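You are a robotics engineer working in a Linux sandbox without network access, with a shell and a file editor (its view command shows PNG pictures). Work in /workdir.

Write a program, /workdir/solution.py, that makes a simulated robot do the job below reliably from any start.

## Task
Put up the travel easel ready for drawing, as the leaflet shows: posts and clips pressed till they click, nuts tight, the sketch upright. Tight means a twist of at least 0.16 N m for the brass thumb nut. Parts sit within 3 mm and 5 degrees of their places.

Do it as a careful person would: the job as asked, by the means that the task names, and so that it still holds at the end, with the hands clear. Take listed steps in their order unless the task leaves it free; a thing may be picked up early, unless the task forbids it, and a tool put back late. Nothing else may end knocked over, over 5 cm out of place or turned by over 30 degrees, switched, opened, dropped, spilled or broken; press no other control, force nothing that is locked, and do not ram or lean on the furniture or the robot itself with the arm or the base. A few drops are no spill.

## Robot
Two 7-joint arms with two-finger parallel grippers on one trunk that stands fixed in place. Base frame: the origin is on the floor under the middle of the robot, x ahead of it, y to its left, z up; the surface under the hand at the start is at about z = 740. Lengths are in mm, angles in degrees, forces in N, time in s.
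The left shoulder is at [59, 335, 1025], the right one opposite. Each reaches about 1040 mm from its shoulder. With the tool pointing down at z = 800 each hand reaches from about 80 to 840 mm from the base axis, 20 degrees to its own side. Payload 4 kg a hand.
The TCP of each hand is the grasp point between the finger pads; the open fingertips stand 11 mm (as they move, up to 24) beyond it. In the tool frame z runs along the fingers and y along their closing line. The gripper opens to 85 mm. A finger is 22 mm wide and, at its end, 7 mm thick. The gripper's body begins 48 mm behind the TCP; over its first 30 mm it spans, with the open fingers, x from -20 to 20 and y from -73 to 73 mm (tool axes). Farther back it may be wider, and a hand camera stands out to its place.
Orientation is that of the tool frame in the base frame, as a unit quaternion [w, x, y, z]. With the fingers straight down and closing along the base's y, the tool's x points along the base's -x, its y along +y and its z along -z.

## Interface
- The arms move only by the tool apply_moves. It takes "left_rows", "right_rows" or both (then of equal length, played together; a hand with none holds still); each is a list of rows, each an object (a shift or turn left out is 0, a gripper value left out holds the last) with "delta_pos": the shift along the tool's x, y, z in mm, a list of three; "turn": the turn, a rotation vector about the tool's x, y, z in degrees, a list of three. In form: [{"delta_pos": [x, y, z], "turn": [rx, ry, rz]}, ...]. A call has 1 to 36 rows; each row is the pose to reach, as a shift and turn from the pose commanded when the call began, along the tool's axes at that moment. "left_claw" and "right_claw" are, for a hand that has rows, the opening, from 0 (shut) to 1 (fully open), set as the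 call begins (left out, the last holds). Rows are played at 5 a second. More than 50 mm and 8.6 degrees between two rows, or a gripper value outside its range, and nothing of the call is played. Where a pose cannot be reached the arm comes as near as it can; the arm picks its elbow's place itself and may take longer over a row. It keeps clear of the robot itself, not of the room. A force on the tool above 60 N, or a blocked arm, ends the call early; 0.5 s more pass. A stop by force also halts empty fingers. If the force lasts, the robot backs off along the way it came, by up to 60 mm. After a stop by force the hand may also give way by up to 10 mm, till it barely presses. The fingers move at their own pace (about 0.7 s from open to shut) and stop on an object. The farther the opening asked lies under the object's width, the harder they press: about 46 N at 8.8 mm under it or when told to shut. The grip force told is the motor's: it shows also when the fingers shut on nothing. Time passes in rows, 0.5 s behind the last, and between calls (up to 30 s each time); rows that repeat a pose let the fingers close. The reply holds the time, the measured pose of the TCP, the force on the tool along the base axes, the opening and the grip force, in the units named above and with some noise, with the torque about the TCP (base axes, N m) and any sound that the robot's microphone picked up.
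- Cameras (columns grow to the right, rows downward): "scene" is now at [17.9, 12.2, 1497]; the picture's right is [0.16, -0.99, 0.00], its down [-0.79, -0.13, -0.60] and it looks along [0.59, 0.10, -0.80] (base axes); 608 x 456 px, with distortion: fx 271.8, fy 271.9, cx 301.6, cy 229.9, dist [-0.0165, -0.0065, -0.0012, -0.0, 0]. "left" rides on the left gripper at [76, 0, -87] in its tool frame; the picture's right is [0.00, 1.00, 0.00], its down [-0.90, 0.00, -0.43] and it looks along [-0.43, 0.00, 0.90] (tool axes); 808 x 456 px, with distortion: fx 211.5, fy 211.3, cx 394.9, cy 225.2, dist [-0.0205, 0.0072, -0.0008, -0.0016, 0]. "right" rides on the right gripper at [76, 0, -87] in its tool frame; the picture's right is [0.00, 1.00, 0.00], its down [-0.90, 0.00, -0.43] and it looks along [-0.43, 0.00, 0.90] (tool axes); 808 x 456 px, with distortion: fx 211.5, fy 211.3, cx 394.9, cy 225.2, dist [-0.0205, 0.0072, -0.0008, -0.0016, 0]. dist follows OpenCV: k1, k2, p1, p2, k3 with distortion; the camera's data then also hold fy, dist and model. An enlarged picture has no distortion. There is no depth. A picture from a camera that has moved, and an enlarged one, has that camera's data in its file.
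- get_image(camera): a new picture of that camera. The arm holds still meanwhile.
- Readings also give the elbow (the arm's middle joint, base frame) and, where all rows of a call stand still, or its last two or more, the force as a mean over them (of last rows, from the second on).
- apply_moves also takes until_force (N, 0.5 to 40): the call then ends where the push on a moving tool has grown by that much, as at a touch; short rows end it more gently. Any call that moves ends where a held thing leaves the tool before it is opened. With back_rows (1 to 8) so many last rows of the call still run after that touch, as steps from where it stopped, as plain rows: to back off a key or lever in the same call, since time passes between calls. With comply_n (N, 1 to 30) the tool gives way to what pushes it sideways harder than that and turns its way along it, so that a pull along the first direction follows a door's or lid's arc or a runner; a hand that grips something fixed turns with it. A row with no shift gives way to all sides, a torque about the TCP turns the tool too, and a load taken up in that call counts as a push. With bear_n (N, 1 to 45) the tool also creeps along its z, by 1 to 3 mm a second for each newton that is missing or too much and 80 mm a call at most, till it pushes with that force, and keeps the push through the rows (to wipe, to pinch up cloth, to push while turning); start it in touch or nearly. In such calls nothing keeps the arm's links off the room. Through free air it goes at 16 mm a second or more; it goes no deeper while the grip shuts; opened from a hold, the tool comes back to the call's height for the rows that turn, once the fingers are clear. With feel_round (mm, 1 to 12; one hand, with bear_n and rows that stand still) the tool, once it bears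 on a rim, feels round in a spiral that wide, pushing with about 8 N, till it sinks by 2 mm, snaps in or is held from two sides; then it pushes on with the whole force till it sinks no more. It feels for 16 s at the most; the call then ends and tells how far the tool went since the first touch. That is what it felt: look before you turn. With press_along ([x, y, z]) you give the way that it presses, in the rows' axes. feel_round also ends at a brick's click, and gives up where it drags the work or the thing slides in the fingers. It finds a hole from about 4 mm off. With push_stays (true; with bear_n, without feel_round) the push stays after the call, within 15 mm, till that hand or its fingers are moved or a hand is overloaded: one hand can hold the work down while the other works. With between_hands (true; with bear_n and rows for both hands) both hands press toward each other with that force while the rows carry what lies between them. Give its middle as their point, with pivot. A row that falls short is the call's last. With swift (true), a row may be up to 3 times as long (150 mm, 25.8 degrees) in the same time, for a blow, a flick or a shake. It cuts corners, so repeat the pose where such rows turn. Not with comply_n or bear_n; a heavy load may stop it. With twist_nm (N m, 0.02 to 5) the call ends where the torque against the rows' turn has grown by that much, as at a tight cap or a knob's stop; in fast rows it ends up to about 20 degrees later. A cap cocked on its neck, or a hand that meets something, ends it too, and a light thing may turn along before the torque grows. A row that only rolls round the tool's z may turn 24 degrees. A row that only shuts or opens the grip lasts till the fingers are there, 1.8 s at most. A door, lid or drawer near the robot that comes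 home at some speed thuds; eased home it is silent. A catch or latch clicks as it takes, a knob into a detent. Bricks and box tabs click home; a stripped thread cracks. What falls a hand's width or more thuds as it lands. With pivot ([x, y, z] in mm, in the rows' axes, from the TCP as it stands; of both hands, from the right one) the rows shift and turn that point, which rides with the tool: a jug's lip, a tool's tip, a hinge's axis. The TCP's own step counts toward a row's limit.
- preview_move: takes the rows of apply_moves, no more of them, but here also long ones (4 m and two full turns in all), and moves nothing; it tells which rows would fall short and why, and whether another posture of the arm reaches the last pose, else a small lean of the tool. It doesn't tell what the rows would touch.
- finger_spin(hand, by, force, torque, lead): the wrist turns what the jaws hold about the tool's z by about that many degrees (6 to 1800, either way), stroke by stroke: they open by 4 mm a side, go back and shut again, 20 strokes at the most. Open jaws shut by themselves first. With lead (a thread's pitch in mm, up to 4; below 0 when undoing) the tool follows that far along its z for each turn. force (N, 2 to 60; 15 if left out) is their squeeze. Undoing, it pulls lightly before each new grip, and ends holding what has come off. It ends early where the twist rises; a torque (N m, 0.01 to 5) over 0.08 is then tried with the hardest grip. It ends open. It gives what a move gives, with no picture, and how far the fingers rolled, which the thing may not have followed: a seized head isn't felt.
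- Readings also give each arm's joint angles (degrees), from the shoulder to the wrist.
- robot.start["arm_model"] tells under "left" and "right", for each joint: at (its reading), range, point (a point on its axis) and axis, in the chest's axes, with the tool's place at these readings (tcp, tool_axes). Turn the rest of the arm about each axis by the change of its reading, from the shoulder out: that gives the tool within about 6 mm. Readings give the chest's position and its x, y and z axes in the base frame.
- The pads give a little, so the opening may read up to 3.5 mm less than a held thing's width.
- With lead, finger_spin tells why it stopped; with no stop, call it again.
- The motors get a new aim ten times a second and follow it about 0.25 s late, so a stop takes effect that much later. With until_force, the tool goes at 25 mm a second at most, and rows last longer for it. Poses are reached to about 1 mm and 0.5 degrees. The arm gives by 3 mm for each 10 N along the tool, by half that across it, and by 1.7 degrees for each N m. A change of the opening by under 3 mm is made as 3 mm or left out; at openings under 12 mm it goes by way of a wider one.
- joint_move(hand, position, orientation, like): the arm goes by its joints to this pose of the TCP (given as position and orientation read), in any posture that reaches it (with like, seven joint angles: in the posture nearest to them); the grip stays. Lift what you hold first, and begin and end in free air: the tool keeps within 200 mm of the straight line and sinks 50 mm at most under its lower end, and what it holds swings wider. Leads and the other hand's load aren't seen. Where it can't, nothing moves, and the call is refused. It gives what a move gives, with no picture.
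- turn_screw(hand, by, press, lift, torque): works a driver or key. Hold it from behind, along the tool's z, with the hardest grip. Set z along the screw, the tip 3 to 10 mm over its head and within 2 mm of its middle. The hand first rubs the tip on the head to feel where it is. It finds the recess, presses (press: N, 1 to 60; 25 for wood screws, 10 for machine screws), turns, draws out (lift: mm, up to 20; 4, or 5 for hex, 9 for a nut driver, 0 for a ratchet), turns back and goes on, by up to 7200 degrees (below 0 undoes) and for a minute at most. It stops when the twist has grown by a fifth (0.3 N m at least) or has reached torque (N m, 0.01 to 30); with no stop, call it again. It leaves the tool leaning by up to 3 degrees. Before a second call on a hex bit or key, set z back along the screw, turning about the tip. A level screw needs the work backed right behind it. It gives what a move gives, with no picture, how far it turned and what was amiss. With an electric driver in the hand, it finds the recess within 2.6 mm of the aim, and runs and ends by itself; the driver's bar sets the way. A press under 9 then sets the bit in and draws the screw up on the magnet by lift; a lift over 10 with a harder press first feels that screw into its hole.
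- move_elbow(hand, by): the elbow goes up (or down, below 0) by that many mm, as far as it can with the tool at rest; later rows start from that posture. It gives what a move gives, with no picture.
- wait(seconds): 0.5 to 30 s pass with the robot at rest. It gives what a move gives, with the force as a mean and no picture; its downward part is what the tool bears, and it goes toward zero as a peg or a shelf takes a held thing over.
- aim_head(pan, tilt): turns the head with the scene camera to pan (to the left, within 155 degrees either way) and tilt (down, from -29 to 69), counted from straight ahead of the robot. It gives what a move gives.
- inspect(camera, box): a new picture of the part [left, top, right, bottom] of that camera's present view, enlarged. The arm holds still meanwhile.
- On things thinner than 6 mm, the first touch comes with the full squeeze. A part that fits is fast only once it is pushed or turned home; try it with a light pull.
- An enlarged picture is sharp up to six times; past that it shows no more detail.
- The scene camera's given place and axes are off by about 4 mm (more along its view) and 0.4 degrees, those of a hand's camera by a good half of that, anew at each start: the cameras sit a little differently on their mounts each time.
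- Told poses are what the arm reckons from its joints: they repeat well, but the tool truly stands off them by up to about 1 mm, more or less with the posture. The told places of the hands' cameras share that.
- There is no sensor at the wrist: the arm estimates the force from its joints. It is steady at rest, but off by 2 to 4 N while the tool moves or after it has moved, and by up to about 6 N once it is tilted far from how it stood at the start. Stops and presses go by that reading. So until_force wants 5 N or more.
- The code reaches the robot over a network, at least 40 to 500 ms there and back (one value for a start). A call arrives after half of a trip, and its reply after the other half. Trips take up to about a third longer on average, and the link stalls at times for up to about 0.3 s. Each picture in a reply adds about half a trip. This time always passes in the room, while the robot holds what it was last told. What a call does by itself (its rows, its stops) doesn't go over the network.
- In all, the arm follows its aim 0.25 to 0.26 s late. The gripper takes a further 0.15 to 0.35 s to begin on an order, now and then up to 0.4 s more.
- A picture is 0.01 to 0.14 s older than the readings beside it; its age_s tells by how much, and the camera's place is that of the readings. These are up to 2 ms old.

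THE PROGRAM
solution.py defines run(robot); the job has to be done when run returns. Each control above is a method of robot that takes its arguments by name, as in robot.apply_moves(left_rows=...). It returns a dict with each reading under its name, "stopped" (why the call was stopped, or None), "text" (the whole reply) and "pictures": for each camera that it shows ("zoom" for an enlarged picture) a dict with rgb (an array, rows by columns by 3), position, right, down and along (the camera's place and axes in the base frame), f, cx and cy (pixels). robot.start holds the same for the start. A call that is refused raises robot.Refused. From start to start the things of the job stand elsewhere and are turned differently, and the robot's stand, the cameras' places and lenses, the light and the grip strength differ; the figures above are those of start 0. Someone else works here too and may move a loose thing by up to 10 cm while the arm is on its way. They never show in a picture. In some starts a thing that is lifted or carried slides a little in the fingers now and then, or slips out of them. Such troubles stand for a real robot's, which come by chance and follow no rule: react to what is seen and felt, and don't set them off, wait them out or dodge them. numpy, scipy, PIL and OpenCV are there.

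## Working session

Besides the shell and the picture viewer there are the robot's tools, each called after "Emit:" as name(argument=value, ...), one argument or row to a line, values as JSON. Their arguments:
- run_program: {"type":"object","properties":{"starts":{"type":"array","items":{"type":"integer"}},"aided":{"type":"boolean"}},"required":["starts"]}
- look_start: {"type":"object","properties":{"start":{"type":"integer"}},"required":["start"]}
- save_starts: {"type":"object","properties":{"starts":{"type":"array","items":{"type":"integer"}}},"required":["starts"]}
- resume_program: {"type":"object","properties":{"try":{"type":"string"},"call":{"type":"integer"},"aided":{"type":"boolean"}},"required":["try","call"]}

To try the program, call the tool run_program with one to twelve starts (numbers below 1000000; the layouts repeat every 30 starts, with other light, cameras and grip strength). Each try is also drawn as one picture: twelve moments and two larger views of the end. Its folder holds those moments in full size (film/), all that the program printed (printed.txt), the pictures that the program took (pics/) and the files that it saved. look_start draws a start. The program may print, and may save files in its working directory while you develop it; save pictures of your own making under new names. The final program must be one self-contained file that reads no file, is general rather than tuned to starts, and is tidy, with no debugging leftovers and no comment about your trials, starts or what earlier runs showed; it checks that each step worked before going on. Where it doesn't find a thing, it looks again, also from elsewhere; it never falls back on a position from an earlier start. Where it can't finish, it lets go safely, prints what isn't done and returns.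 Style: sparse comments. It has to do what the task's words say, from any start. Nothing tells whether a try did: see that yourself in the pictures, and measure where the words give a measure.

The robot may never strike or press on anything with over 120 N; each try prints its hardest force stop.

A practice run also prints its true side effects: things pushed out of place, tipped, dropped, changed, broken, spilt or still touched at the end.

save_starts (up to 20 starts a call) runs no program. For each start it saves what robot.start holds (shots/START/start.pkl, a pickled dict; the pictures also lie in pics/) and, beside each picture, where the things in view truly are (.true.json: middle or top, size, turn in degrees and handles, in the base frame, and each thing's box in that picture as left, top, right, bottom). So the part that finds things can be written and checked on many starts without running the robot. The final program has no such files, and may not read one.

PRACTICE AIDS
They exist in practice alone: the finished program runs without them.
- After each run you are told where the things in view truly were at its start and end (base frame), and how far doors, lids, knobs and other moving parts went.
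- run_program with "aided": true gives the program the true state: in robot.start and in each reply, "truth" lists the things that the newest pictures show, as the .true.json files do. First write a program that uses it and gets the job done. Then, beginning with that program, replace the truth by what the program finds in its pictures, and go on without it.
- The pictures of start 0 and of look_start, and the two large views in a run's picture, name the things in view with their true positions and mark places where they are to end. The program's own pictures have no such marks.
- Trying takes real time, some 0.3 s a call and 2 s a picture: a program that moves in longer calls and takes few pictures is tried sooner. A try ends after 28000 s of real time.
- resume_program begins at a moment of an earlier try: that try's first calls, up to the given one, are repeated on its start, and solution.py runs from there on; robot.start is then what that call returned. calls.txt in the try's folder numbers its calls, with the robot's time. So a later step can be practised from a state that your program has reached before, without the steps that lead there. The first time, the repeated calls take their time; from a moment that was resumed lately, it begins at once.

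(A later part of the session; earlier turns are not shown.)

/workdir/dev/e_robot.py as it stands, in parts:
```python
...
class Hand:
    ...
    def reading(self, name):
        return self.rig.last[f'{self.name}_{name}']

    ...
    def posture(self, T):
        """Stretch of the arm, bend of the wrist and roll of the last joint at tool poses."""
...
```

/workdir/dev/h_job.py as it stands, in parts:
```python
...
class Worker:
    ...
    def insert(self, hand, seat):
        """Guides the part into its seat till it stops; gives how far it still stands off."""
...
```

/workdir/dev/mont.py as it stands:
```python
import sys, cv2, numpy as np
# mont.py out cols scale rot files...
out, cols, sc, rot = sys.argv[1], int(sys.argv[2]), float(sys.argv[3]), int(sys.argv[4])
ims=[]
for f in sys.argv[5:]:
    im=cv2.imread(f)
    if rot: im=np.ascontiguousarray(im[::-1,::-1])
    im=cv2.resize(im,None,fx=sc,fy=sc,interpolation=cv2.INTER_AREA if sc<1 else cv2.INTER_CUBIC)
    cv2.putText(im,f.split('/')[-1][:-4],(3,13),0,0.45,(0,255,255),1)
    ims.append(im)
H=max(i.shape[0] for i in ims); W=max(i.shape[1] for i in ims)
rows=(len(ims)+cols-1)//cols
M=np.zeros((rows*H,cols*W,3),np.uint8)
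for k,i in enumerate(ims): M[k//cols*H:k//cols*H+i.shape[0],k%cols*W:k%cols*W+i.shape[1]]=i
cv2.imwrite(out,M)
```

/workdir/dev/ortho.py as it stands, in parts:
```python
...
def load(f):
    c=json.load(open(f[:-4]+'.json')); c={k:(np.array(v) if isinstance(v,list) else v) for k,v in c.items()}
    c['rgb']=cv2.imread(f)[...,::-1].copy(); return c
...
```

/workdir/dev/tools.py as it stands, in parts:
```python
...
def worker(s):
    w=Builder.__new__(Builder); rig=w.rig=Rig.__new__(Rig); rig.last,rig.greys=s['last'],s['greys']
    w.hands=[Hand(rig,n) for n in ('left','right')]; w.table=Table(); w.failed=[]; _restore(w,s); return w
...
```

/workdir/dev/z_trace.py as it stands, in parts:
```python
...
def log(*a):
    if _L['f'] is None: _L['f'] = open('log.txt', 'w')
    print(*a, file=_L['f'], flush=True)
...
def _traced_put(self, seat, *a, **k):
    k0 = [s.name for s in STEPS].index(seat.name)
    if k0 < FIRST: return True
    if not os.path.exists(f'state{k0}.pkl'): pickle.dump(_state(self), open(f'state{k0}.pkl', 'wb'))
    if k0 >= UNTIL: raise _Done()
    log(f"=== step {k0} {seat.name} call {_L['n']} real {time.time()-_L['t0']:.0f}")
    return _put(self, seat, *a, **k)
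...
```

```bash
cd /workdir/runs/020_start0 && grep -o "#[0-9]* \|heard.*" log.txt | grep -B1 heard | paste -s | cut -c1-400; cd ../../dev; cat > lg2.sh <<'E'
#!/bin/bash
# lg2.sh run from to : terse log between call numbers
cd /workdir/runs/$1; awk -v a="#$2 " -v b="$3" 'index($0,a){f=1} f{ if ($1 ~ /^#/ && substr($1,2)+0 > b) exit; print}' log.txt | grep -v "^  File\|^    [a-z~_]\|preview_move {'[a-z_]*': [0-9]*}$\|^> \(measure\|let_go\|put\|insert\|check\)" | sed "s/apply_moves //; s/'//g; s/left_rows: /L/; s/right_rows: /R/; s/left_claw/claw/; s/right_claw/claw/; s/ t[0-9]* p/ p/; s/the commanded pose is now the measured one//g; s/the force on the tool changed by as much as was asked/touch/g; s/| stopped in row.*touch;//; s/stopped in row//; s/^  *//" | if [ -z "$5" ]; then sed 's/ j\[[-0-9,]*\]//'; else cat; fi | cut -c1-${4:-200}
E
chmod +x lg2.sh; grep -n "^! take" ../runs/020_start0/log.txt; grep "=== step" ../runs/020_start0/log.txt | paste -s | sed 's/=== step//g'; ./lg2.sh 020_start0 355 416 | grep -v "claw: 1.0"
```

```text
#32 	heard: snap	--	#52 	heard: snap	--	#90 	heard: snap	--	#110 	heard: snap
123:! take: the short post did not come between the fingers
732:! take: the pencil did not come between the fingers
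 0 the left tall post call 19 real 63	 1 the right tall post call 36 real 89	 2 the left short post call 56 real 119	 3 the right short post call 94 real 167	 4 the rail call 114 real 198	 5 the left arm call 133 real 223	 6 the right arm call 148 real 251	 7 the ledge call 166 real 278	 8 the left nut call 184 real 306	 9 the right nut call 202 real 626	 10 the board call 223 real 986	 11 the pad call 244 real 1037	 12 the left clip call 261 real 1093	 13 the right clip call 306 real 1194	 14 the eraser call 349 real 1301	 15 the bottle call 364 real 1332	 16 the pencil call 379 real 1359
#355 {R1, claw: 0.42} p[705.3,-313.3,779.6] F[-0.3,-1.5,-0.3] w39.2 g11.9
#356 {R5} p[705.2,-313.5,814.4] F[0.9,-0.1,-0.4] w39.2 g12.0
fits 0.46/0.80 1.00/0.88 0.39/0.83 0.46/0.80
took True [-0.2 -0.3 39.6] r[  -0.3 -179.8   -0.6]
#358 {R15} p[553.8,-19.0,815.5] F[1.0,-1.8,-0.2] w39.2 g12.2
fits 1.00/0.79
held [-0.3 -0.1 39.8] r[  -0.3 -179.9   -0.5]
fits 0.95/0.83
easel [588.7 155.6 740.2] r[  0.2  -0.1 -96.2]
#360 {R2} p[553.9,-17.5,805.8] F[0.6,-2.8,0.1] w39.2 g12.1
#361 {R15, until_force: 8} p[554.2,-18.2,789.4] F[0.4,-1.4,1.7] w39.2 g12.4 STOP  12 (right hand): touch; the commanded pose now lies on the rows line, as far along as the tool got  the commanded pose
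feel left 9.6
#362 {R1, claw: 0.58} p[554.2,-18.1,789.4] F[0.8,-0.9,0.9] w49.6 g0.1
#363 {R6} p[553.9,-18.4,859.2] F[0.2,0.3,1.0] w49.6 g0.0
fits 0.98/0.98
easel [589.3 155.8 740.2] r[  0.1   0.  -96.3]
fits 0.98/0.98 1.00/0.64
check [-0.3 -0.5  1.1 -0.2  0.  -0.1] 1.0 0.64
=== step 15 the bottle call 364 real 1332
plan bottle at [ 496. -355.  740.] cost 0.0 0.1s [(0, 3, R, 0, 0.0, 0.0)]
> take right bottle  
#368 {R5, claw: 0.46} p[492.2,-359.3,820.3] F[-1.2,-1.5,0.5] w39.2 g0.1
#369 {R12, until_force: 9} p[493.4,-360.5,789.3] F[-1.2,-0.4,0.9] w39.2 g0.1
feel left 0.4
#370 {R1, claw: 0.29} p[493.5,-360.5,789.5] F[-1.3,-0.4,1.0] w28.8 g17.4
#371 {R5} p[493.4,-360.2,824.5] F[1.4,1.6,0.1] w28.8 g17.1
fits 0.35/0.42 0.95/0.62 0.38/0.53 0.36/0.42
took True [ 0.4 -0.1 49.5] r[127.4 127.1   0.4]
#373 {R15} p[502.3,-13.2,824.8] F[1.1,-2.7,-0.5] w28.8 g17.6
fits 0.94/0.49
held [ 0.6 -0.2 49.2] r[-127.2 -126.9   -0.5]
fits 0.92/0.89
easel [588.4 156.5 740.9] r[  0.2   0.  -96.1]
#375 {R2} p[503.2,-13.6,815.1] F[-0.6,-2.1,-0.2] w28.8 g17.3
#376 {R15, until_force: 8} p[503.3,-13.0,797.4] F[1.7,-0.9,-0.1] w28.8 g17.2 STOP  13 (right hand): touch; the commanded pose now lies on the rows line, as far along as the tool got  the commanded pos
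feel left 7.8
#377 {R1, claw: 0.46} p[503.3,-12.9,797.4] F[1.6,-0.5,-0.4] w38.8 g0.0
#378 {R6} p[502.9,-12.1,867.0] F[1.6,-0.7,-1.4] w38.8 g0.1
fits 0.82/0.90 0.82/0.90 0.37/0.83 0.51/0.68
easel [588.7 156.3 740.5] r[  0.1  -0.1 -96.1]
fits 0.82/0.90 0.82/0.90 0.37/0.83 0.51/0.68 0.90/0.53
check [-0.2  0.4 -0.2  0.  -0.  -0.1] 0.9 0.53
=== step 16 the pencil call 379 real 1359
plan pencil at [440. 183. 756.] cost 0.2 0.1s [(0, 1, L, 0, 0.1, 0.1)]
> take left pencil  
#385 {L5, claw: 0.2} p[439.2,184.1,811.3] F[-1.4,-2.9,1.0] w17.2 g0.1
#386 {L13, until_force: 9} p[439.4,184.5,778.7] F[-1.2,-2.1,0.7] w17.2 g0.1
feel left -0.2
#387 {L1, claw: 0.0} p[441.1,183.6,782.9] F[-0.1,-0.8,7.1] w0.0 g35.8
#388 {L1, claw: 0.2} p[440.8,183.7,783.0] F[-0.7,-0.4,-1.4] w16.8 g0.1
#389 {L6} p[439.0,184.5,849.1] F[-1.2,-0.4,-1.1] w16.8 g0.1
#390 {L2} p[440.5,183.5,852.4] F[-1.3,0.0,-1.3] w16.8 g0.1
! take: the pencil did not come between the fingers
fits 0.85/0.83 0.85/0.83 0.67/0.84 0.71/0.83 0.67/0.68 0.55/0.70 0.55/0.71 0.63/0.76
> find_lost 
#393 aim_head {pan: 4, tilt: 53}
plan pencil at [442. 185. 756.] cost 0.4 0.1s [(0, 1, L, 15, 0.2, 0.2)]
> take left pencil  
#402 {L2} p[439.7,208.0,845.8] F[-0.6,-1.7,1.6] w84.8 g0.0
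#404 {L5, claw: 0.2} p[438.8,198.9,808.4] F[-1.2,0.6,0.4] w17.2 g0.0
#405 {L12, until_force: 9} p[440.6,190.3,778.4] F[-1.0,-0.8,0.2] w17.2 g0.1
feel left 0.2
#406 {L1, claw: 0.0} p[440.7,190.3,778.5] F[-1.0,-0.9,0.3] w8.4 g45.6
#407 {L5} p[440.5,190.1,813.7] F[-1.1,-0.8,-1.7] w8.4 g45.6
fits 0.87/0.90 0.87/0.90 0.70/0.87 0.66/0.89 0.65/0.73 0.65/0.74 0.59/0.74 0.69/0.78
took True [ 0.  -0.1 23.5] r[   0.2 -165.1   -0.5]
#409 {L8} p[501.5,171.7,865.6] F[-0.8,-0.9,0.6] w8.4 g45.8
fits 0.96/0.59
held [ 0.3 -0.1 23.6] r[   0.3 -165.    -0.4]
fits 0.84/0.82 0.78/0.85 0.57/0.84 0.31/0.85
easel [590.6 156.8 739.9] r[  0.    0.  -96.5]
#411 {L8, until_force: 7} p[503.0,172.4,851.9] F[-1.1,-1.0,0.6] w8.4 g46.0
feel left 0.4
#412 {L1, claw: 0.22} p[502.8,172.4,852.2] F[-2.5,-1.2,1.1] w18.8 g0.0
#413 {L6} p[504.9,189.9,919.7] F[-1.4,-1.0,-3.3] w18.8 g0.0
fits 0.65/0.89 0.65/0.90 0.57/0.88 0.66/0.88
easel [590.4 155.3 740.1] r[ -0.   -0.  -96.6]
fits 0.65/0.89 0.65/0.90 0.57/0.88 0.66/0.88 0.63/0.56
check [-0.4 -1.   0.1 -0.   0.7  0.9] 0.63 0.56
```

```bash
cd /workdir/dev && ./lg2.sh 020_start0 56 72 220; echo; ./lg2.sh 020_start9 1 9 330 j; python3 -c "
import pickle
s=pickle.load(open('/workdir/shots/9/start.pkl','rb'))
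print({k:v for k,v in s.items() if 'left' in k})"; echo; grep -n "^! \|=== step" ../runs/020_start24/log.txt | cut -c1-150 | head -24
```

```text
{'left_position': [373.8, 44.6, 1027.7], 'left_orientation': [0.0, 0.0, 1.0, 0.0], 'left_wrist_force': [0.0, 0.0, 0.0], 'left_wrist_torque': [0.0, 0.0, 0.0], 'left_width': 85.1, 'left_gripper_force': 0.0, 'left_joint angles': [38.2, 17.2, -5.3, 89.5, 1.6, 73.4, 136.2], 'left_elbow': [161.1, 257.9, 1427.0]}

35:=== step 0 the left tall post call 20 real 68
78:=== step 1 the right tall post call 43 real 99
114:=== step 2 the left short post call 60 real 126
154:=== step 3 the right short post call 80 real 155
228:! insert: the left hand stopped short: None
344:=== step 4 the rail call 194 real 362
384:=== step 5 the left arm call 215 real 393
419:=== step 6 the right arm call 230 real 420
461:=== step 7 the ledge call 253 real 458
496:=== step 8 the left nut call 269 real 484
524:! insert: joint_move was refused: it found no way there; nothing moved
565:! insert: joint_move was refused: it found no way there; nothing moved
605:! insert: joint_move was refused: it found no way there; nothing moved
645:! insert: joint_move was refused: it found no way there; nothing moved
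685:! insert: joint_move was refused: it found no way there; nothing moved
725:! insert: joint_move was refused: it found no way there; nothing moved
```

```bash
cd /workdir/dev && sed -i 's/awk -v a="#$2 " -v b="$3" .index($0,a){f=1} f{/awk -v a="$2" -v b="$3" '"'"'$1 ~ \/^#\/ \&\& substr($1,2)+0 >= a {f=1} f{/' lg2.sh && ./lg2.sh 020_start0 57 72 200; echo; ./lg2.sh 020_start9 1 9 330 j;  echo; ./lg2.sh 020_start24 80 135 250 j
```

```text
#58 {R15, claw: 1.0} p[426.9,-36.0,827.1] F[0.1,-1.2,-0.5] w84.8 g0.1
#60 {R5, claw: 0.35} p[429.2,-15.1,793.8] F[1.1,-0.6,1.3] w30.0 g0.1
#61 {R13, until_force: 9} p[433.0,0.1,766.0] F[0.9,-0.2,0.4] w30.0 g0.1
feel left 0.0
#62 {R1, claw: 0.0} p[432.8,0.0,766.2] F[1.2,-1.4,0.5] w0.0 g36.0
#63 {R1, claw: 0.35} p[432.9,0.0,766.1] F[0.4,-0.4,0.1] w30.0 g0.1
#64 {R6} p[425.3,-34.0,826.1] F[1.9,-1.4,0.2] w30.0 g0.0
! take: the short post did not come between the fingers
fits 0.88/0.97 0.87/0.97 0.88/0.97 0.35/0.87 0.70/0.91 0.70/0.91 0.46/0.87 0.37/0.88 0.63/0.80 0.63/0.81 0.45/0.73 0.33/0.71 0.62/0.86 0.62/0.86
> find_lost 
#66 {R20, claw: 1.0} p[288.7,-678.6,1013.4] F[1.9,-0.8,1.3] w85.2 g0.1
#67 {R2} p[290.2,-679.9,1009.7] F[0.7,0.0,0.7] w85.2 g0.0
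#68 aim_head {pan: 4, tilt: 53}
plan short post at [366.  95. 750.] cost 2.8 0.1s [(0, 1, L, 60, 0.7, 2.0)]
plan short post at [ 498. -265.  750.] cost 5.7 0.1s [(0, 1, R, 60, 2.4, 3.3)]
> take left short post  

#4 {L21, claw: 1.0} p[311.2,515.5,1014.7] F[1.8,-1.2,0.7] w85.1 g0.2 j[-4,2,34,110,-2,67,64]
#5 {L9, claw: 1.0} p[314.7,630.0,1013.7] F[1.3,-7.1,4.4] w84.8 g0.4 j[-10,17,50,99,-13,70,36] STOP  9 (left hand): the force on the tool passed its limit at 80 N (the readings are from after the stop);  | stops so far: 1, the hardest at 80 N / stopped in row 9 (left hand): the force on the tool passed its limit at 80 N (the read
Traceback (most recent call last):
~~~~~~~~~~~^^^^^^^^^^^^^
<run_path>.Trouble: the left hand stopped short:  9 (left hand): the force on the tool passed its limit at 80 N (the readings are from after the stop); 


#82 {L12, claw: 1.0} p[251.6,-82.6,838.0] F[1.5,0.7,0.7] w85.1 g0.0 j[73,34,12,102,-9,45,-23]
#84 {L5, claw: 0.35} p[250.7,-83.1,800.1] F[1.2,0.2,-0.7] w30.4 g0.0 j[70,38,8,104,-8,39,-14]
#85 {L13, until_force: 9} p[250.6,-83.4,768.4] F[-0.2,0.9,1.0] w30.4 g0.1 j[70,42,7,105,-8,34,-14]
feel left -0.1
#86 {L1, claw: 0.0} p[250.6,-83.5,768.6] F[-0.2,0.8,1.3] w19.8 g42.7 j[70,42,7,105,-8,34,-14]
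#87 {L5} p[250.8,-83.6,803.3] F[-0.3,-0.1,-0.1] w19.8 g42.7 j[70,38,8,104,-8,39,-14]
fits 0.99/0.96 0.38/0.81 0.68/0.91 0.43/0.83 0.28/0.71 0.31/0.79 0.66/0.86 0.38/0.76 0.30/0.74 0.68/0.86 0.71/0.86 0.40/0.77 0.36/0.79 0.35/0.70
took True [14.9 -0.1 18.6] r[-127.2   -0.   127.1]
> lay_down left 
#89 {L21} p[575.3,126.9,815.5] F[0.7,0.5,0.2] w19.8 g42.5 j[44,51,42,82,-37,60,-84]
#90 {L3} p[574.8,127.5,782.6] F[0.9,0.3,-0.8] w19.8 g42.5 j[43,54,40,84,-38,56,-83]
fits 0.97/0.94
held [14.6  0.  19. ] r[-127.4   -0.1  127.2]
#92 {L2} p[575.0,127.2,777.1] F[1.6,0.4,-1.1] w19.8 g42.7 j[43,54,40,84,-39,56,-83]
#93 {L8, until_force: 6} p[574.9,126.6,768.7] F[0.2,0.3,0.8] w19.8 g43.4 j[43,55,39,84,-39,55,-83]
feel left 1.3
#94 {L1, claw: 0.35} p[575.1,126.6,767.4] F[0.4,0.9,-1.1] w29.4 g0.0 j[42,56,39,84,-39,55,-83]
#95 {L6} p[574.7,126.6,837.8] F[0.4,0.4,-1.4] w29.4 g0.1 j[44,50,42,81,-35,63,-86]
plan short post at [575. 141. 750.] cost 6.1 0.1s [(0, 4, R, 45, 1.1, 2.5), (4, 1, L, 0, 0.0, 0.0)]
> take right short post  
#97 {L20, claw: 1.0} p[290.4,679.5,1009.8] F[0.6,-1.1,-2.3] w85.1 g0.0 j[-23,20,46,94,-15,71,42]
#98 move_elbow {hand: left, by: 250} p[290.2,679.4,1010.0] F[0.4,-1.7,-2.6] w85.1 g0.0 j[-29,19,38,94,-12,71,39] | left hand out of reach, approached as far as the arm can: row 1
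#100 {R21, claw: 1.0} p[561.5,26.5,886.2] F[2.3,0.8,-0.8] w85.1 g0.0 j[-8,52,-42,88,-14,35,78]
#101 {R5, claw: 1.0} p[574.7,61.2,814.8] F[4.3,0.9,1.2] w85.1 g0.0 j[-5,63,-44,85,-11,27,85]
#103 {R5, claw: 0.35} p[576.3,89.5,788.1] F[4.0,1.4,-1.8] w30.4 g0.1 j[-1,67,-43,82,-10,26,84]
#104 {R13, until_force: 9} p[575.7,111.5,765.5] F[3.8,-0.2,-2.4] w30.4 g0.0 j[2,70,-42,80,-10,24,84]
feel left 0.5
#105 {R1, claw: 0.0} p[575.7,111.4,765.7] F[4.0,1.4,-0.6] w19.8 g43.0 j[2,70,-42,80,-10,23,84]
#106 {R5} p[575.5,110.9,799.9] F[3.0,0.5,-2.5] w19.8 g43.2 j[2,66,-42,80,-10,26,82]
fits 0.99/0.99 0.79/0.86 0.79/0.86 0.42/0.79 0.36/0.76 0.69/0.85 0.69/0.85 0.35/0.74 0.32/0.79 0.76/0.89 0.74/0.89 0.35/0.75 0.35/0.80 0.34/0.82
took True [10.7 -0.1 32.8] r[-166.1   -0.4   69. ]
#108 {R17} p[350.8,-56.1,823.3] F[0.1,-1.5,1.4] w19.8 g43.1 j[61,56,3,79,19,86,24]
fits 0.98/0.98
held [10.5 -0.2 32.4] r[-165.8   -0.2   69.3]
fits 0.99/0.84
easel [420.4  45.1 739.9] r[  0.    0.1 -89.9]
#110 {R2} p[352.6,-54.6,812.0] F[-0.6,-1.1,2.0] w19.8 g42.7 j[61,57,3,78,20,85,23]
#111 {R13, until_force: 8} p[352.3,-54.1,795.0] F[-1.8,-0.5,1.2] w19.8 g42.8 j[61,59,3,78,20,84,22]
feel left 0.0
#112 {R1, claw: 0.35} p[352.3,-54.2,795.1] F[-2.0,-0.6,1.5] w29.4 g0.1 j[61,59,3,78,20,84,22]
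#113 {R6} p[351.6,-4.3,844.3] F[-0.4,-3.2,2.4] w29.4 g0.0 j[63,59,3,66,18,96,24]
plan short post at [352. -70. 765.] cost 0.0 0.1s [(0, 1, L, 0, 0.0, 0.0)]
> take left short post  
#115 {R20, claw: 1.0} p[291.4,-679.5,1011.7] F[0.9,-0.5,0.5] w85.1 g0.0 j[-16,23,58,94,-20,74,48]
#116 move_elbow {hand: right, by: 250} p[291.4,-679.3,1011.8] F[0.2,0.9,2.2] w85.1 g0.1 j[-34,18,30,94,-9,71,36] | right hand out of reach, approached as far as the arm can: row 1
#118 {L21, claw: 1.0} p[335.3,123.7,909.7] F[0.8,1.1,0.3] w85.1 g0.1 j[23,16,-16,116,5,48,83]
#119 {L2} p[336.5,124.6,903.1] F[0.5,0.6,1.5] w85.1 g0.1 j[24,17,-16,117,6,47,82]
#120 {L9, claw: 1.0} p[352.9,-69.9,865.3] F[1.0,0.1,0.5] w85.1 g0.1 j[37,39,-28,91,21,55,108]
#122 {L5, claw: 0.35} p[351.2,-70.2,826.8] F[0.4,0.4,-0.4] w29.4 g0.1 j[38,42,-25,94,22,49,108]
#123 {L13, until_force: 9} p[352.1,-69.2,795.4] F[1.3,0.2,1.0] w29.4 g0.1 j[39,45,-24,95,24,46,106]
feel left 0.2
#124 {L1, claw: 0.0} p[352.1,-69.3,795.5] F[1.5,0.1,1.4] w19.8 g42.9 j[39,45,-24,95,24,46,106]
#125 {L5} p[352.4,-68.6,830.5] F[1.3,1.4,0.6] w19.8 g43.5 j[38,42,-26,93,22,50,108]
fits 0.90/1.00 0.62/0.97 0.63/0.96 0.51/0.84 0.37/0.88 0.57/0.99 0.58/0.98 0.54/0.86 0.32/0.98 0.58/0.96 0.55/0.76 0.58/0.96 0.44/0.79 0.44/0.96
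took True [ 0.3 -0.1 30.9] r[-127.2 -127.2   -0.3]
#126 {L21} p[351.9,-69.7,825.6] F[1.5,1.3,0.8] w19.8 g42.5 j[19,90,-108,93,89,108,175] | left hand out of reach, approached as far as the arm can: row 15 (row 15: joint 7 at its end (1 is at the shoulder); short by 0.0 mm and 10.0 degrees)
! insert: the left hand stopped short: None
> lay_down left  
#128 {L18} p[352.3,-69.6,830.6] F[0.8,1.2,1.0] w19.8 g43.2 j[16,76,-91,92,77,91,71]
fits 0.87/0.96 0.84/0.97 0.63/0.90 0.72/0.99
held [-0.  -0.  31.8] r[-127.1 -126.9   -0.4]
#130 {L2} p[351.2,-70.0,825.6] F[1.3,0.1,0.7] w19.8 g43.0 j[17,77,-91,92,77,91,71]
#131 {L12, until_force: 6} p[351.5,-69.6,807.4] F[0.8,1.6,-0.6] w19.8 g42.8 j[16,78,-89,94,79,89,70] STOP  6 (left hand): touch; the commanded pose now lies on the rows line, as far along as the tool got  the commanded pose now lies on the rows line,
feel left 12.4
#132 {L1, claw: 0.35} p[351.6,-69.7,807.5] F[0.9,1.6,-0.5] w29.4 g0.1 j[16,78,-89,94,79,89,70]
#133 {L6} p[350.4,-70.1,878.0] F[0.4,0.2,-0.9] w29.4 g0.1 j[17,71,-93,90,72,93,73]
> find_lost 
#135 {L21, claw: 1.0} p[303.3,484.7,977.8] F[1.7,-0.3,0.3] w84.8 g0.0 j[-89,55,-114,116,49,92,-12]
```

View /workdir/runs/020_start9/film.png

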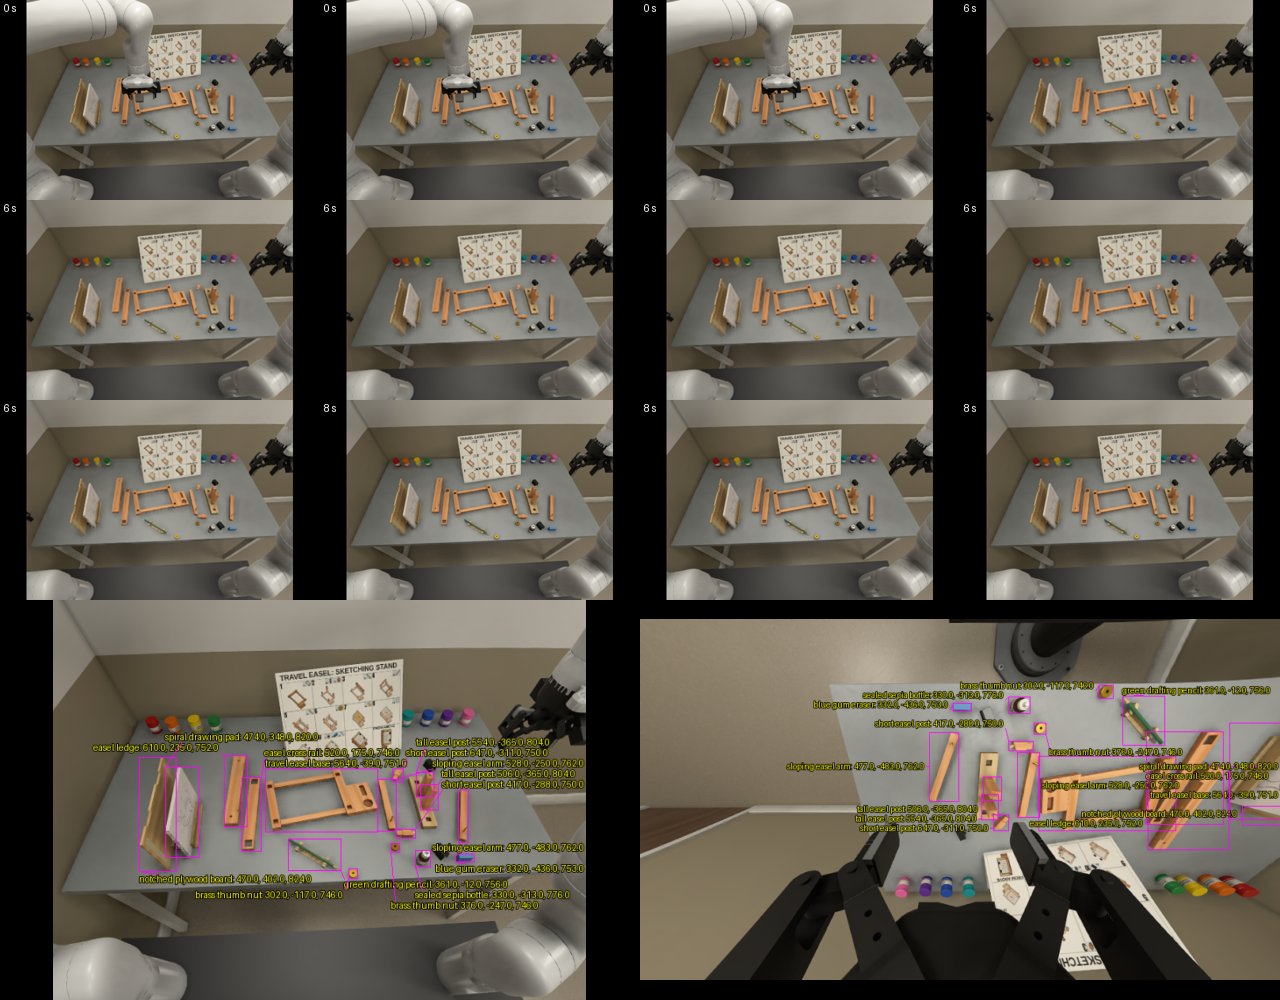

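```bash
cd /workdir/dev && cat > /tmp/d.py <<'E'
import sys; sys.path.insert(0,'/workdir/dev')
from tools import *
rows=[]
for f in glob.glob('/workdir/runs/020_*/look*.pkl'):
    s=pickle.load(open(f,'rb')); w=worker(s); h=w.hands[s['hand']=='right']
    st,b,r=h.posture(h.pose); j=h.reading('joint angles')
    rows.append((h.side,r,j[6],b,j[5],j[2]))
R=np.array(rows)
for side in (1,-1):
    a=R[R[:,0]==side]; d=(a[:,1]-a[:,2]+180)%360-180
    print(side,len(a),'roll err pct',np.percentile(np.abs(d),[50,80,95]),'bend err',np.percentile(np.abs(a[:,3]-np.abs(a[:,4])),[50,80,95]))
    print(np.round(a[np.argsort(-np.abs(d))[:4]]).tolist())
E
python3 /tmp/d.py; ./lg2.sh 020_start24 269 292 330 j; python3 mont.py /tmp/a.png 3 0.85 0 ../shots/{9,2,14}/pics/000_scene.png
```

```text
1 66 roll err pct [18.02 28.99 62.24] bend err [ 4.49  8.29 69.28]
[[1.0, 120.0, -175.0, 44.0, 117.0, 121.0], [1.0, 120.0, -176.0, 46.0, 118.0, 121.0], [1.0, 121.0, -175.0, 44.0, 113.0, 117.0], [1.0, 121.0, -176.0, 49.0, 102.0, 108.0]]
-1 61 roll err pct [15.1  29.5  37.63] bend err [ 2.66  8.13 19.48]
[[-1.0, 160.0, 71.0, 58.0, 11.0, -66.0], [-1.0, 157.0, 69.0, 55.0, 7.0, -64.0], [-1.0, 158.0, 117.0, 76.0, 51.0, -54.0], [-1.0, 123.0, 85.0, 46.0, 27.0, -44.0]]
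#271 {L21, claw: 1.0} p[291.7,679.4,1009.4] F[0.1,-1.3,-0.8] w85.1 g0.1 j[73,-36,100,95,37,80,-8]
#272 {L2, claw: 1.0} p[291.0,679.3,1010.0] F[2.9,-2.5,-2.5] w85.1 g0.0 j[73,-36,100,95,37,80,-8]
#273 move_elbow {hand: left, by: 250} p[291.2,679.4,1010.6] F[2.1,-3.5,-1.9] w85.1 g0.0 j[92,-20,141,94,13,70,17] | left hand out of reach, approached as far as the arm can: row 1
#275 {R18, claw: 1.0} p[561.8,-167.8,836.2] F[1.3,0.7,-0.6] w85.1 g0.0 j[170,-50,134,87,40,60,-19]
#277 {R5, claw: 0.4} p[563.3,-172.1,798.8] F[1.2,1.6,0.8] w34.6 g0.0 j[170,-53,135,90,43,56,-21]
#278 {R13, until_force: 9} p[562.9,-171.7,766.3] F[2.1,-0.7,2.0] w34.6 g0.0 j[171,-56,137,90,46,53,-23]
feel left -0.5
#279 {R1, claw: 0.0} p[562.9,-171.8,766.5] F[2.2,-0.7,2.2] w24.0 g42.7 j[171,-56,137,90,46,53,-22]
#280 {R5} p[562.5,-172.2,801.8] F[1.6,1.1,-0.1] w24.0 g43.0 j[170,-53,135,89,43,56,-20]
fits 0.90/0.93
took True [-0.1  0.1 26.5] r[ 127.2 -127.2    0.3]
#281 preview_move {R18} | right hand would fall short: row 9, 10, 11, 12, 13, 14, 15, 16, 17, 18 (row 9: joint 1 at its end (1 is at the shoulder); short by 18.0 mm and 2.0 degrees; another posture of the arm reaches the last pose)
#282 preview_move {R21} | right hand would fall short: row 10, 11, 12, 13, 14, 15, 16, 17, 18, 19, 20, 21 (row 10: joint 1 at its end (1 is at the shoulder); short by 14.0 mm and 1.0 degrees; another posture of the arm reaches the last pose)
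#283 preview_move {R23} | right hand would fall short: row 11, 12, 13, 14, 15, 16, 17, 18, 19, 20, 21, 22, 23 (row 11: joint 1 at its end (1 is at the shoulder); short by 21.0 mm and 2.0 degrees; another posture of the arm reaches the last pose)
#284 move_elbow {hand: right, by: 250} p[562.6,-172.0,801.6] F[2.0,1.3,0.4] w24.0 g43.0 j[174,-50,144,89,34,53,-14] | right hand out of reach, approached as far as the arm can: row 1
#285 preview_move {R18} | right hand would fall short: row 9, 10, 11, 12, 13, 14, 15, 16, 17, 18 (row 9: joint 1 at its end (1 is at the shoulder); short by 18.0 mm and 2.0 degrees; another posture of the arm reaches the last pose)
#286 preview_move {R21} | right hand would fall short: row 10, 11, 12, 13, 14, 15, 16, 17, 18, 19, 20, 21 (row 10: joint 1 at its end (1 is at the shoulder); short by 18.0 mm and 2.0 degrees; another posture of the arm reaches the last pose)
#287 preview_move {R23} | right hand would fall short: row 11, 12, 13, 14, 15, 16, 17, 18, 19, 20, 21, 22, 23 (row 11: joint 1 at its end (1 is at the shoulder); short by 21.0 mm and 2.0 degrees; another posture of the arm reaches the last pose)
#288 {R8} p[563.0,-171.9,1020.5] F[2.6,1.3,-0.5] w24.0 g43.3 j[168,-39,127,70,30,85,-10]
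refused joint_move joint_move was refused: it found no way there; nothing moved
! insert: joint_move was refused: it found no way there; nothing moved
> lay_down right  
#290 {R8} p[563.1,-172.3,800.7] F[-0.2,1.2,0.2] w24.0 g43.1 j[170,-53,136,89,42,56,-20]
fits 0.95/0.85
held [-0.1  0.1 26. ] r[ 127.1 -127.2    0.1]
#292 {R2} p[563.2,-172.4,795.1] F[1.3,0.9,1.5] w24.0 g42.4 j[170,-53,136,89,42,55,-20]
```

View /tmp/a.png

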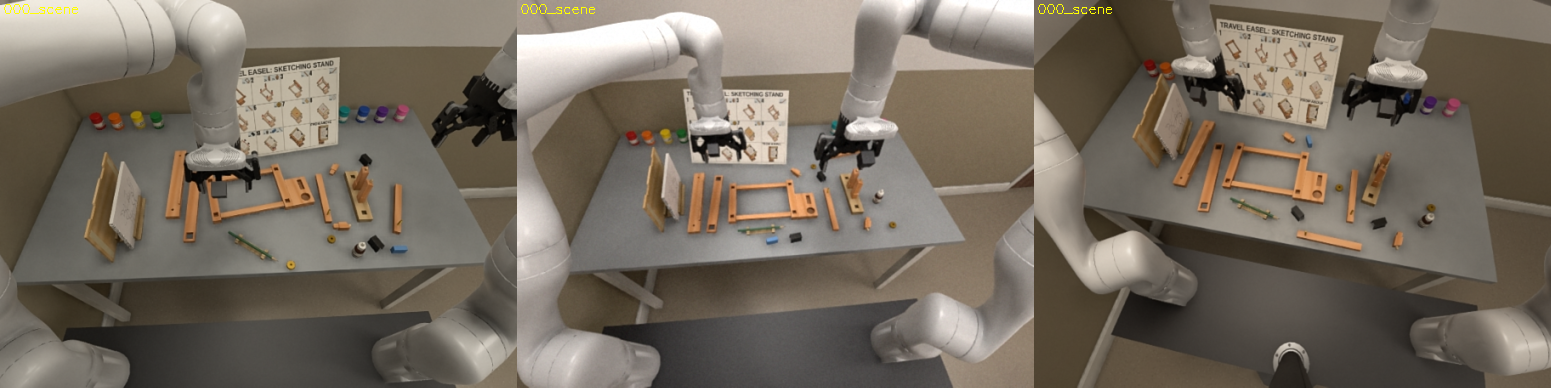

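```bash
cd /workdir/dev && wc -l *.py && cat a_geom.py
```

```text
   224 a_geom.py
   206 b_models.py
    14 build.py
   241 c_vision.py
    77 d_search.py
   179 e_robot.py
     4 ed.py
   179 f_table.py
   154 g_plan.py
   239 h_job.py
   153 i_steps.py
    26 k1.py
    23 m1.py
    40 m2.py
    14 m3.py
    17 m4.py
    55 m5.py
    23 m6.py
    52 metro.py
    15 mont.py
    24 ortho.py
    11 p1.py
    35 p2.py
    32 p3.py
    59 plib.py
    52 probe_lib.py
    14 s1.py
    21 t1.py
    19 t2.py
    13 t3.py
    14 t4.py
    26 t5.py
    60 tools.py
   144 z_trace.py
  2459 total
"""Puts up the travel easel as its leaflet shows.

Every part is known as a small solid model. A part is found by its colour and outline, and its
pose is then fitted to the edges in enlarged hand-camera pictures: before it is gripped, in the
hand next to its seat, and once more after it was let go. Lengths are in mm, angles in degrees.
"""
import functools
import itertools

import cv2
import numpy as np
from scipy.spatial import ConvexHull, cKDTree
from scipy.spatial.transform import Rotation

X, Y, Z = np.eye(3)
TABLE = 740.0


class Trouble(Exception):
    """A step did not work and may be tried again."""


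# ---------------------------------------------------------------- poses (4 x 4 matrices)

def unit(v):
    v = np.asarray(v, float)
    return v / (np.linalg.norm(v, axis=-1, keepdims=True) + 1e-12)


def pose(place=(0, 0, 0), rotvec=(0, 0, 0)):
    T = np.eye(4)
    T[:3, :3] = Rotation.from_rotvec(rotvec, degrees=True).as_matrix()
    T[:3, 3] = place
    return T


def shift(x=0.0, y=0.0, z=0.0):
    T = np.eye(4)
    T[:3, 3] = x, y, z
    return T


def turn(axis, angle):
    return pose(rotvec=np.multiply(axis, angle))


def frame(place, y, z):
    T = shift(*place)
    T[:3, 2] = unit(z)
    T[:3, 0] = unit(np.cross(y, z))
    T[:3, 1] = np.cross(T[:3, 2], T[:3, 0])
    return T


def inv(T):
    return np.linalg.inv(T)


def carry(T, points):
    return np.asarray(points, float) @ T[:3, :3].T + T[:3, 3]


def moved(T, by):
    return shift(*by) @ T


def rotvec(T):
    return Rotation.from_matrix(T[:3, :3]).as_rotvec(degrees=True)


def apart(A, B):
    """Distance and angle between two poses."""
    return np.linalg.norm(A[:3, 3] - B[:3, 3]), np.linalg.norm(rotvec(inv(A) @ B))


def angle(a, b):
    return np.degrees(np.arccos(np.clip(np.sum(unit(a) * unit(b), -1), -1, 1)))


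def heading(v):
    return np.degrees(np.arctan2(v[1], v[0]))


def swing(a, b):
    """The shortest turn from direction a to direction b, as a rotation vector."""
    return unit(np.cross(a, b)) * angle(a, b)


def blend(A, B, step, turn_step=8.0, laps=0):
    """Poses from A (left out) to B; laps adds whole turns about the z axis."""
    tip = swing(A[:3, 2], B[:3, 2])
    roll = rotvec(inv(pose(rotvec=tip) @ A) @ B)[2] + 360 * laps
    way = B[:3, 3] - A[:3, 3]
    n = int(max(np.linalg.norm(way) / step, np.hypot(np.linalg.norm(tip), roll) / turn_step)) + 1
    poses = []
    for t in np.arange(1, n + 1) / n:
        T = pose(rotvec=tip * t) @ A @ turn(Z, roll * t)
        T[:3, 3] = A[:3, 3] + way * t
        poses.append(T)
    return poses


# ---------------------------------------------------------------- solid models

def box(x, y, z):
    return np.array(list(itertools.product(x, y, z)), float)


def square(half, z):
    return box((-half, half), (-half, half), (z,))


def oblong(x, y, z):
    return np.array([[x[0], y[0], z], [x[1], y[0], z], [x[1], y[1], z], [x[0], y[1], z]], float)


def circle(radius, z, at=(0, 0), n=20):
    a = np.arange(n) * 2 * np.pi / n
    return np.c_[at[0] + radius * np.cos(a), at[1] + radius * np.sin(a), np.full(n, z)]


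def lathe(*rings, at=(0, 0), n=20):
    return np.vstack([circle(radius, z, at, n) for radius, z in rings])


def prism(outline, x):
    """An outline in y and z, drawn out along x."""
    return np.array([(u, y, z) for u in x for y, z in outline], float)


class Shape:
    """Convex solids, each with a tint, and the rims of holes (outline, outward normal) in them."""

    def __init__(self, solids, rims=(), step=1.2):
        self.solids = [np.asarray(corners, float) for corners, _ in solids]
        self.tints = [tint for _, tint in solids]
        self.corners = np.vstack(self.solids)
        self.middle = (self.corners.min(0) + self.corners.max(0)) / 2
        self.radius = np.linalg.norm(self.corners - self.middle, axis=1).max()
        self.hulls = [ConvexHull(corners) for corners in self.solids]
        self.faces = [h.equations[np.unique(h.equations.round(3) + 0.0, axis=0, return_index=True)[1]]
                      for h in self.hulls]
        self.planes = np.vstack(self.faces)
        self.first = np.cumsum([0] + [len(f) for f in self.faces[:-1]])
        self.rims, self.step = rims, step

    @staticmethod
    def union(members):
        solids = [(carry(T, corners), tint) for shape, T in members
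                  for corners, tint in zip(shape.solids, shape.tints)]
        rims = [(carry(T, outline), T[:3, :3] @ normal) for shape, T in members for outline, normal in shape.rims]
        return Shape(solids, rims, 1.5)

    def depth(self, points):
        """How far outside the shape the points lie, at least; below 0 they are inside."""
        d = points @ self.planes[:, :3].T + self.planes[:, 3]
        return np.maximum.reduceat(d, self.first, axis=1).min(1)

    def hides(self, eye, points, swell=-0.15):
        a = points @ self.planes[:, :3].T + self.planes[:, 3] - swell
        b = self.planes[:, :3] @ eye + self.planes[:, 3] - swell
        t = a / np.where(a == b, 1e-9, a - b)
        enter = np.where(a > 0, np.where(b < 0, t, 9), 0)
        leave = np.where(b > 0, np.where(a < 0, t, -9), 1)
        return (np.maximum.reduceat(enter, self.first, axis=1)
                < np.minimum.reduceat(leave, self.first, axis=1)).any(1)

    def edges(self):
        """Rows of point, direction, the normals of the two faces, and the solid (-1: a rim)."""
        lines = []
        for k, hull in enumerate(self.hulls):
            normals = hull.equations[:, :3]
            for i, neighbours in enumerate(hull.neighbors):
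                for c, j in enumerate(neighbours):
                    if j > i and normals[i] @ normals[j] < 0.9999:
                        a, b = hull.points[np.delete(hull.simplices[i], c)]
                        lines.append((a, b, normals[i], normals[j], k))
        for outline, normal in self.rims:
            for a, b in zip(outline, np.roll(outline, 1, 0)):
                lines.append((a, b, normal, unit(outline.mean(0) - (a + b) / 2), -1))
        rows = []
        for a, b, n1, n2, k in lines:
            n = max(1, round(np.linalg.norm(b - a) / self.step))
            rows += [[*(a + (b - a) * t), *unit(b - a), *n1, *n2, k] for t in (np.arange(n) + 0.5) / n]
        rows = np.array(rows)
        across = unit(rows[:, 6:9] - rows[:, 9:12]) * 0.5
        buried = np.minimum(self.depth(rows[:, :3] + across), self.depth(rows[:, :3] - across)) < -0.02
        return rows[~buried | (rows[:, 12] < 0)]

    @functools.cache
    def skin(self, spacing):
        """Rows of point, normal and solid, spread over the outer surface."""
        rows = []
        for k, hull in enumerate(self.hulls):
            for triangle, plane in zip(hull.points[hull.simplices], hull.equations):
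                apex = np.argmin(np.linalg.norm(np.roll(triangle, 1, 0) - np.roll(triangle, 2, 0), axis=1))
                a, b, c = np.roll(triangle, -apex, 0)
                for t in np.linspace(0, 1, int(np.linalg.norm(b - a) / spacing * 1.5) + 2):
                    line = np.linspace(a + t * (b - a), a + t * (c - a),
                                       int(t * np.linalg.norm(c - b) / spacing * 1.5) + 2)
                    rows.append(np.c_[line, np.tile([*plane[:3], k], (len(line), 1))])
        rows = np.vstack(rows)
        rows = rows[self.depth(rows[:, :3] + 0.1 * rows[:, 3:6]) > 0]
        cell = np.c_[np.round(rows[:, :3] / spacing), np.round(rows[:, 3:6])] + 0.0
        return rows[np.unique(cell, axis=0, return_index=True)[1]]

    def rests(self):
        """The poses in which the shape can lie on a level top, with its middle over the origin."""
        centre = np.average([(s.min(0) + s.max(0)) / 2 for s in self.solids], 0,
                            [h.volume for h in self.hulls])
        hull, rests = ConvexHull(self.corners), []
        for plane in hull.equations:
            if any(angle(-T[2, :3], plane[:3]) < 20 for T in rests):
                continue
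            T = pose(rotvec=swing(plane[:3], -Z) if plane[2] < 0.9999 else 180 * X)
            points = carry(T, self.corners)
            foot = points[points[:, 2] < points[:, 2].min() + 0.05, :2]
            rim = ConvexHull(foot, qhull_options='QJ').equations
            weight = carry(T, centre)
            if -(rim[:, :2] @ weight[:2] + rim[:, 2]).max() > 0.03 * (weight[2] - points[:, 2].min()):
                rests.append(moved(T, -np.r_[carry(T, self.middle)[:2], points[:, 2].min()]))
        return rests
```

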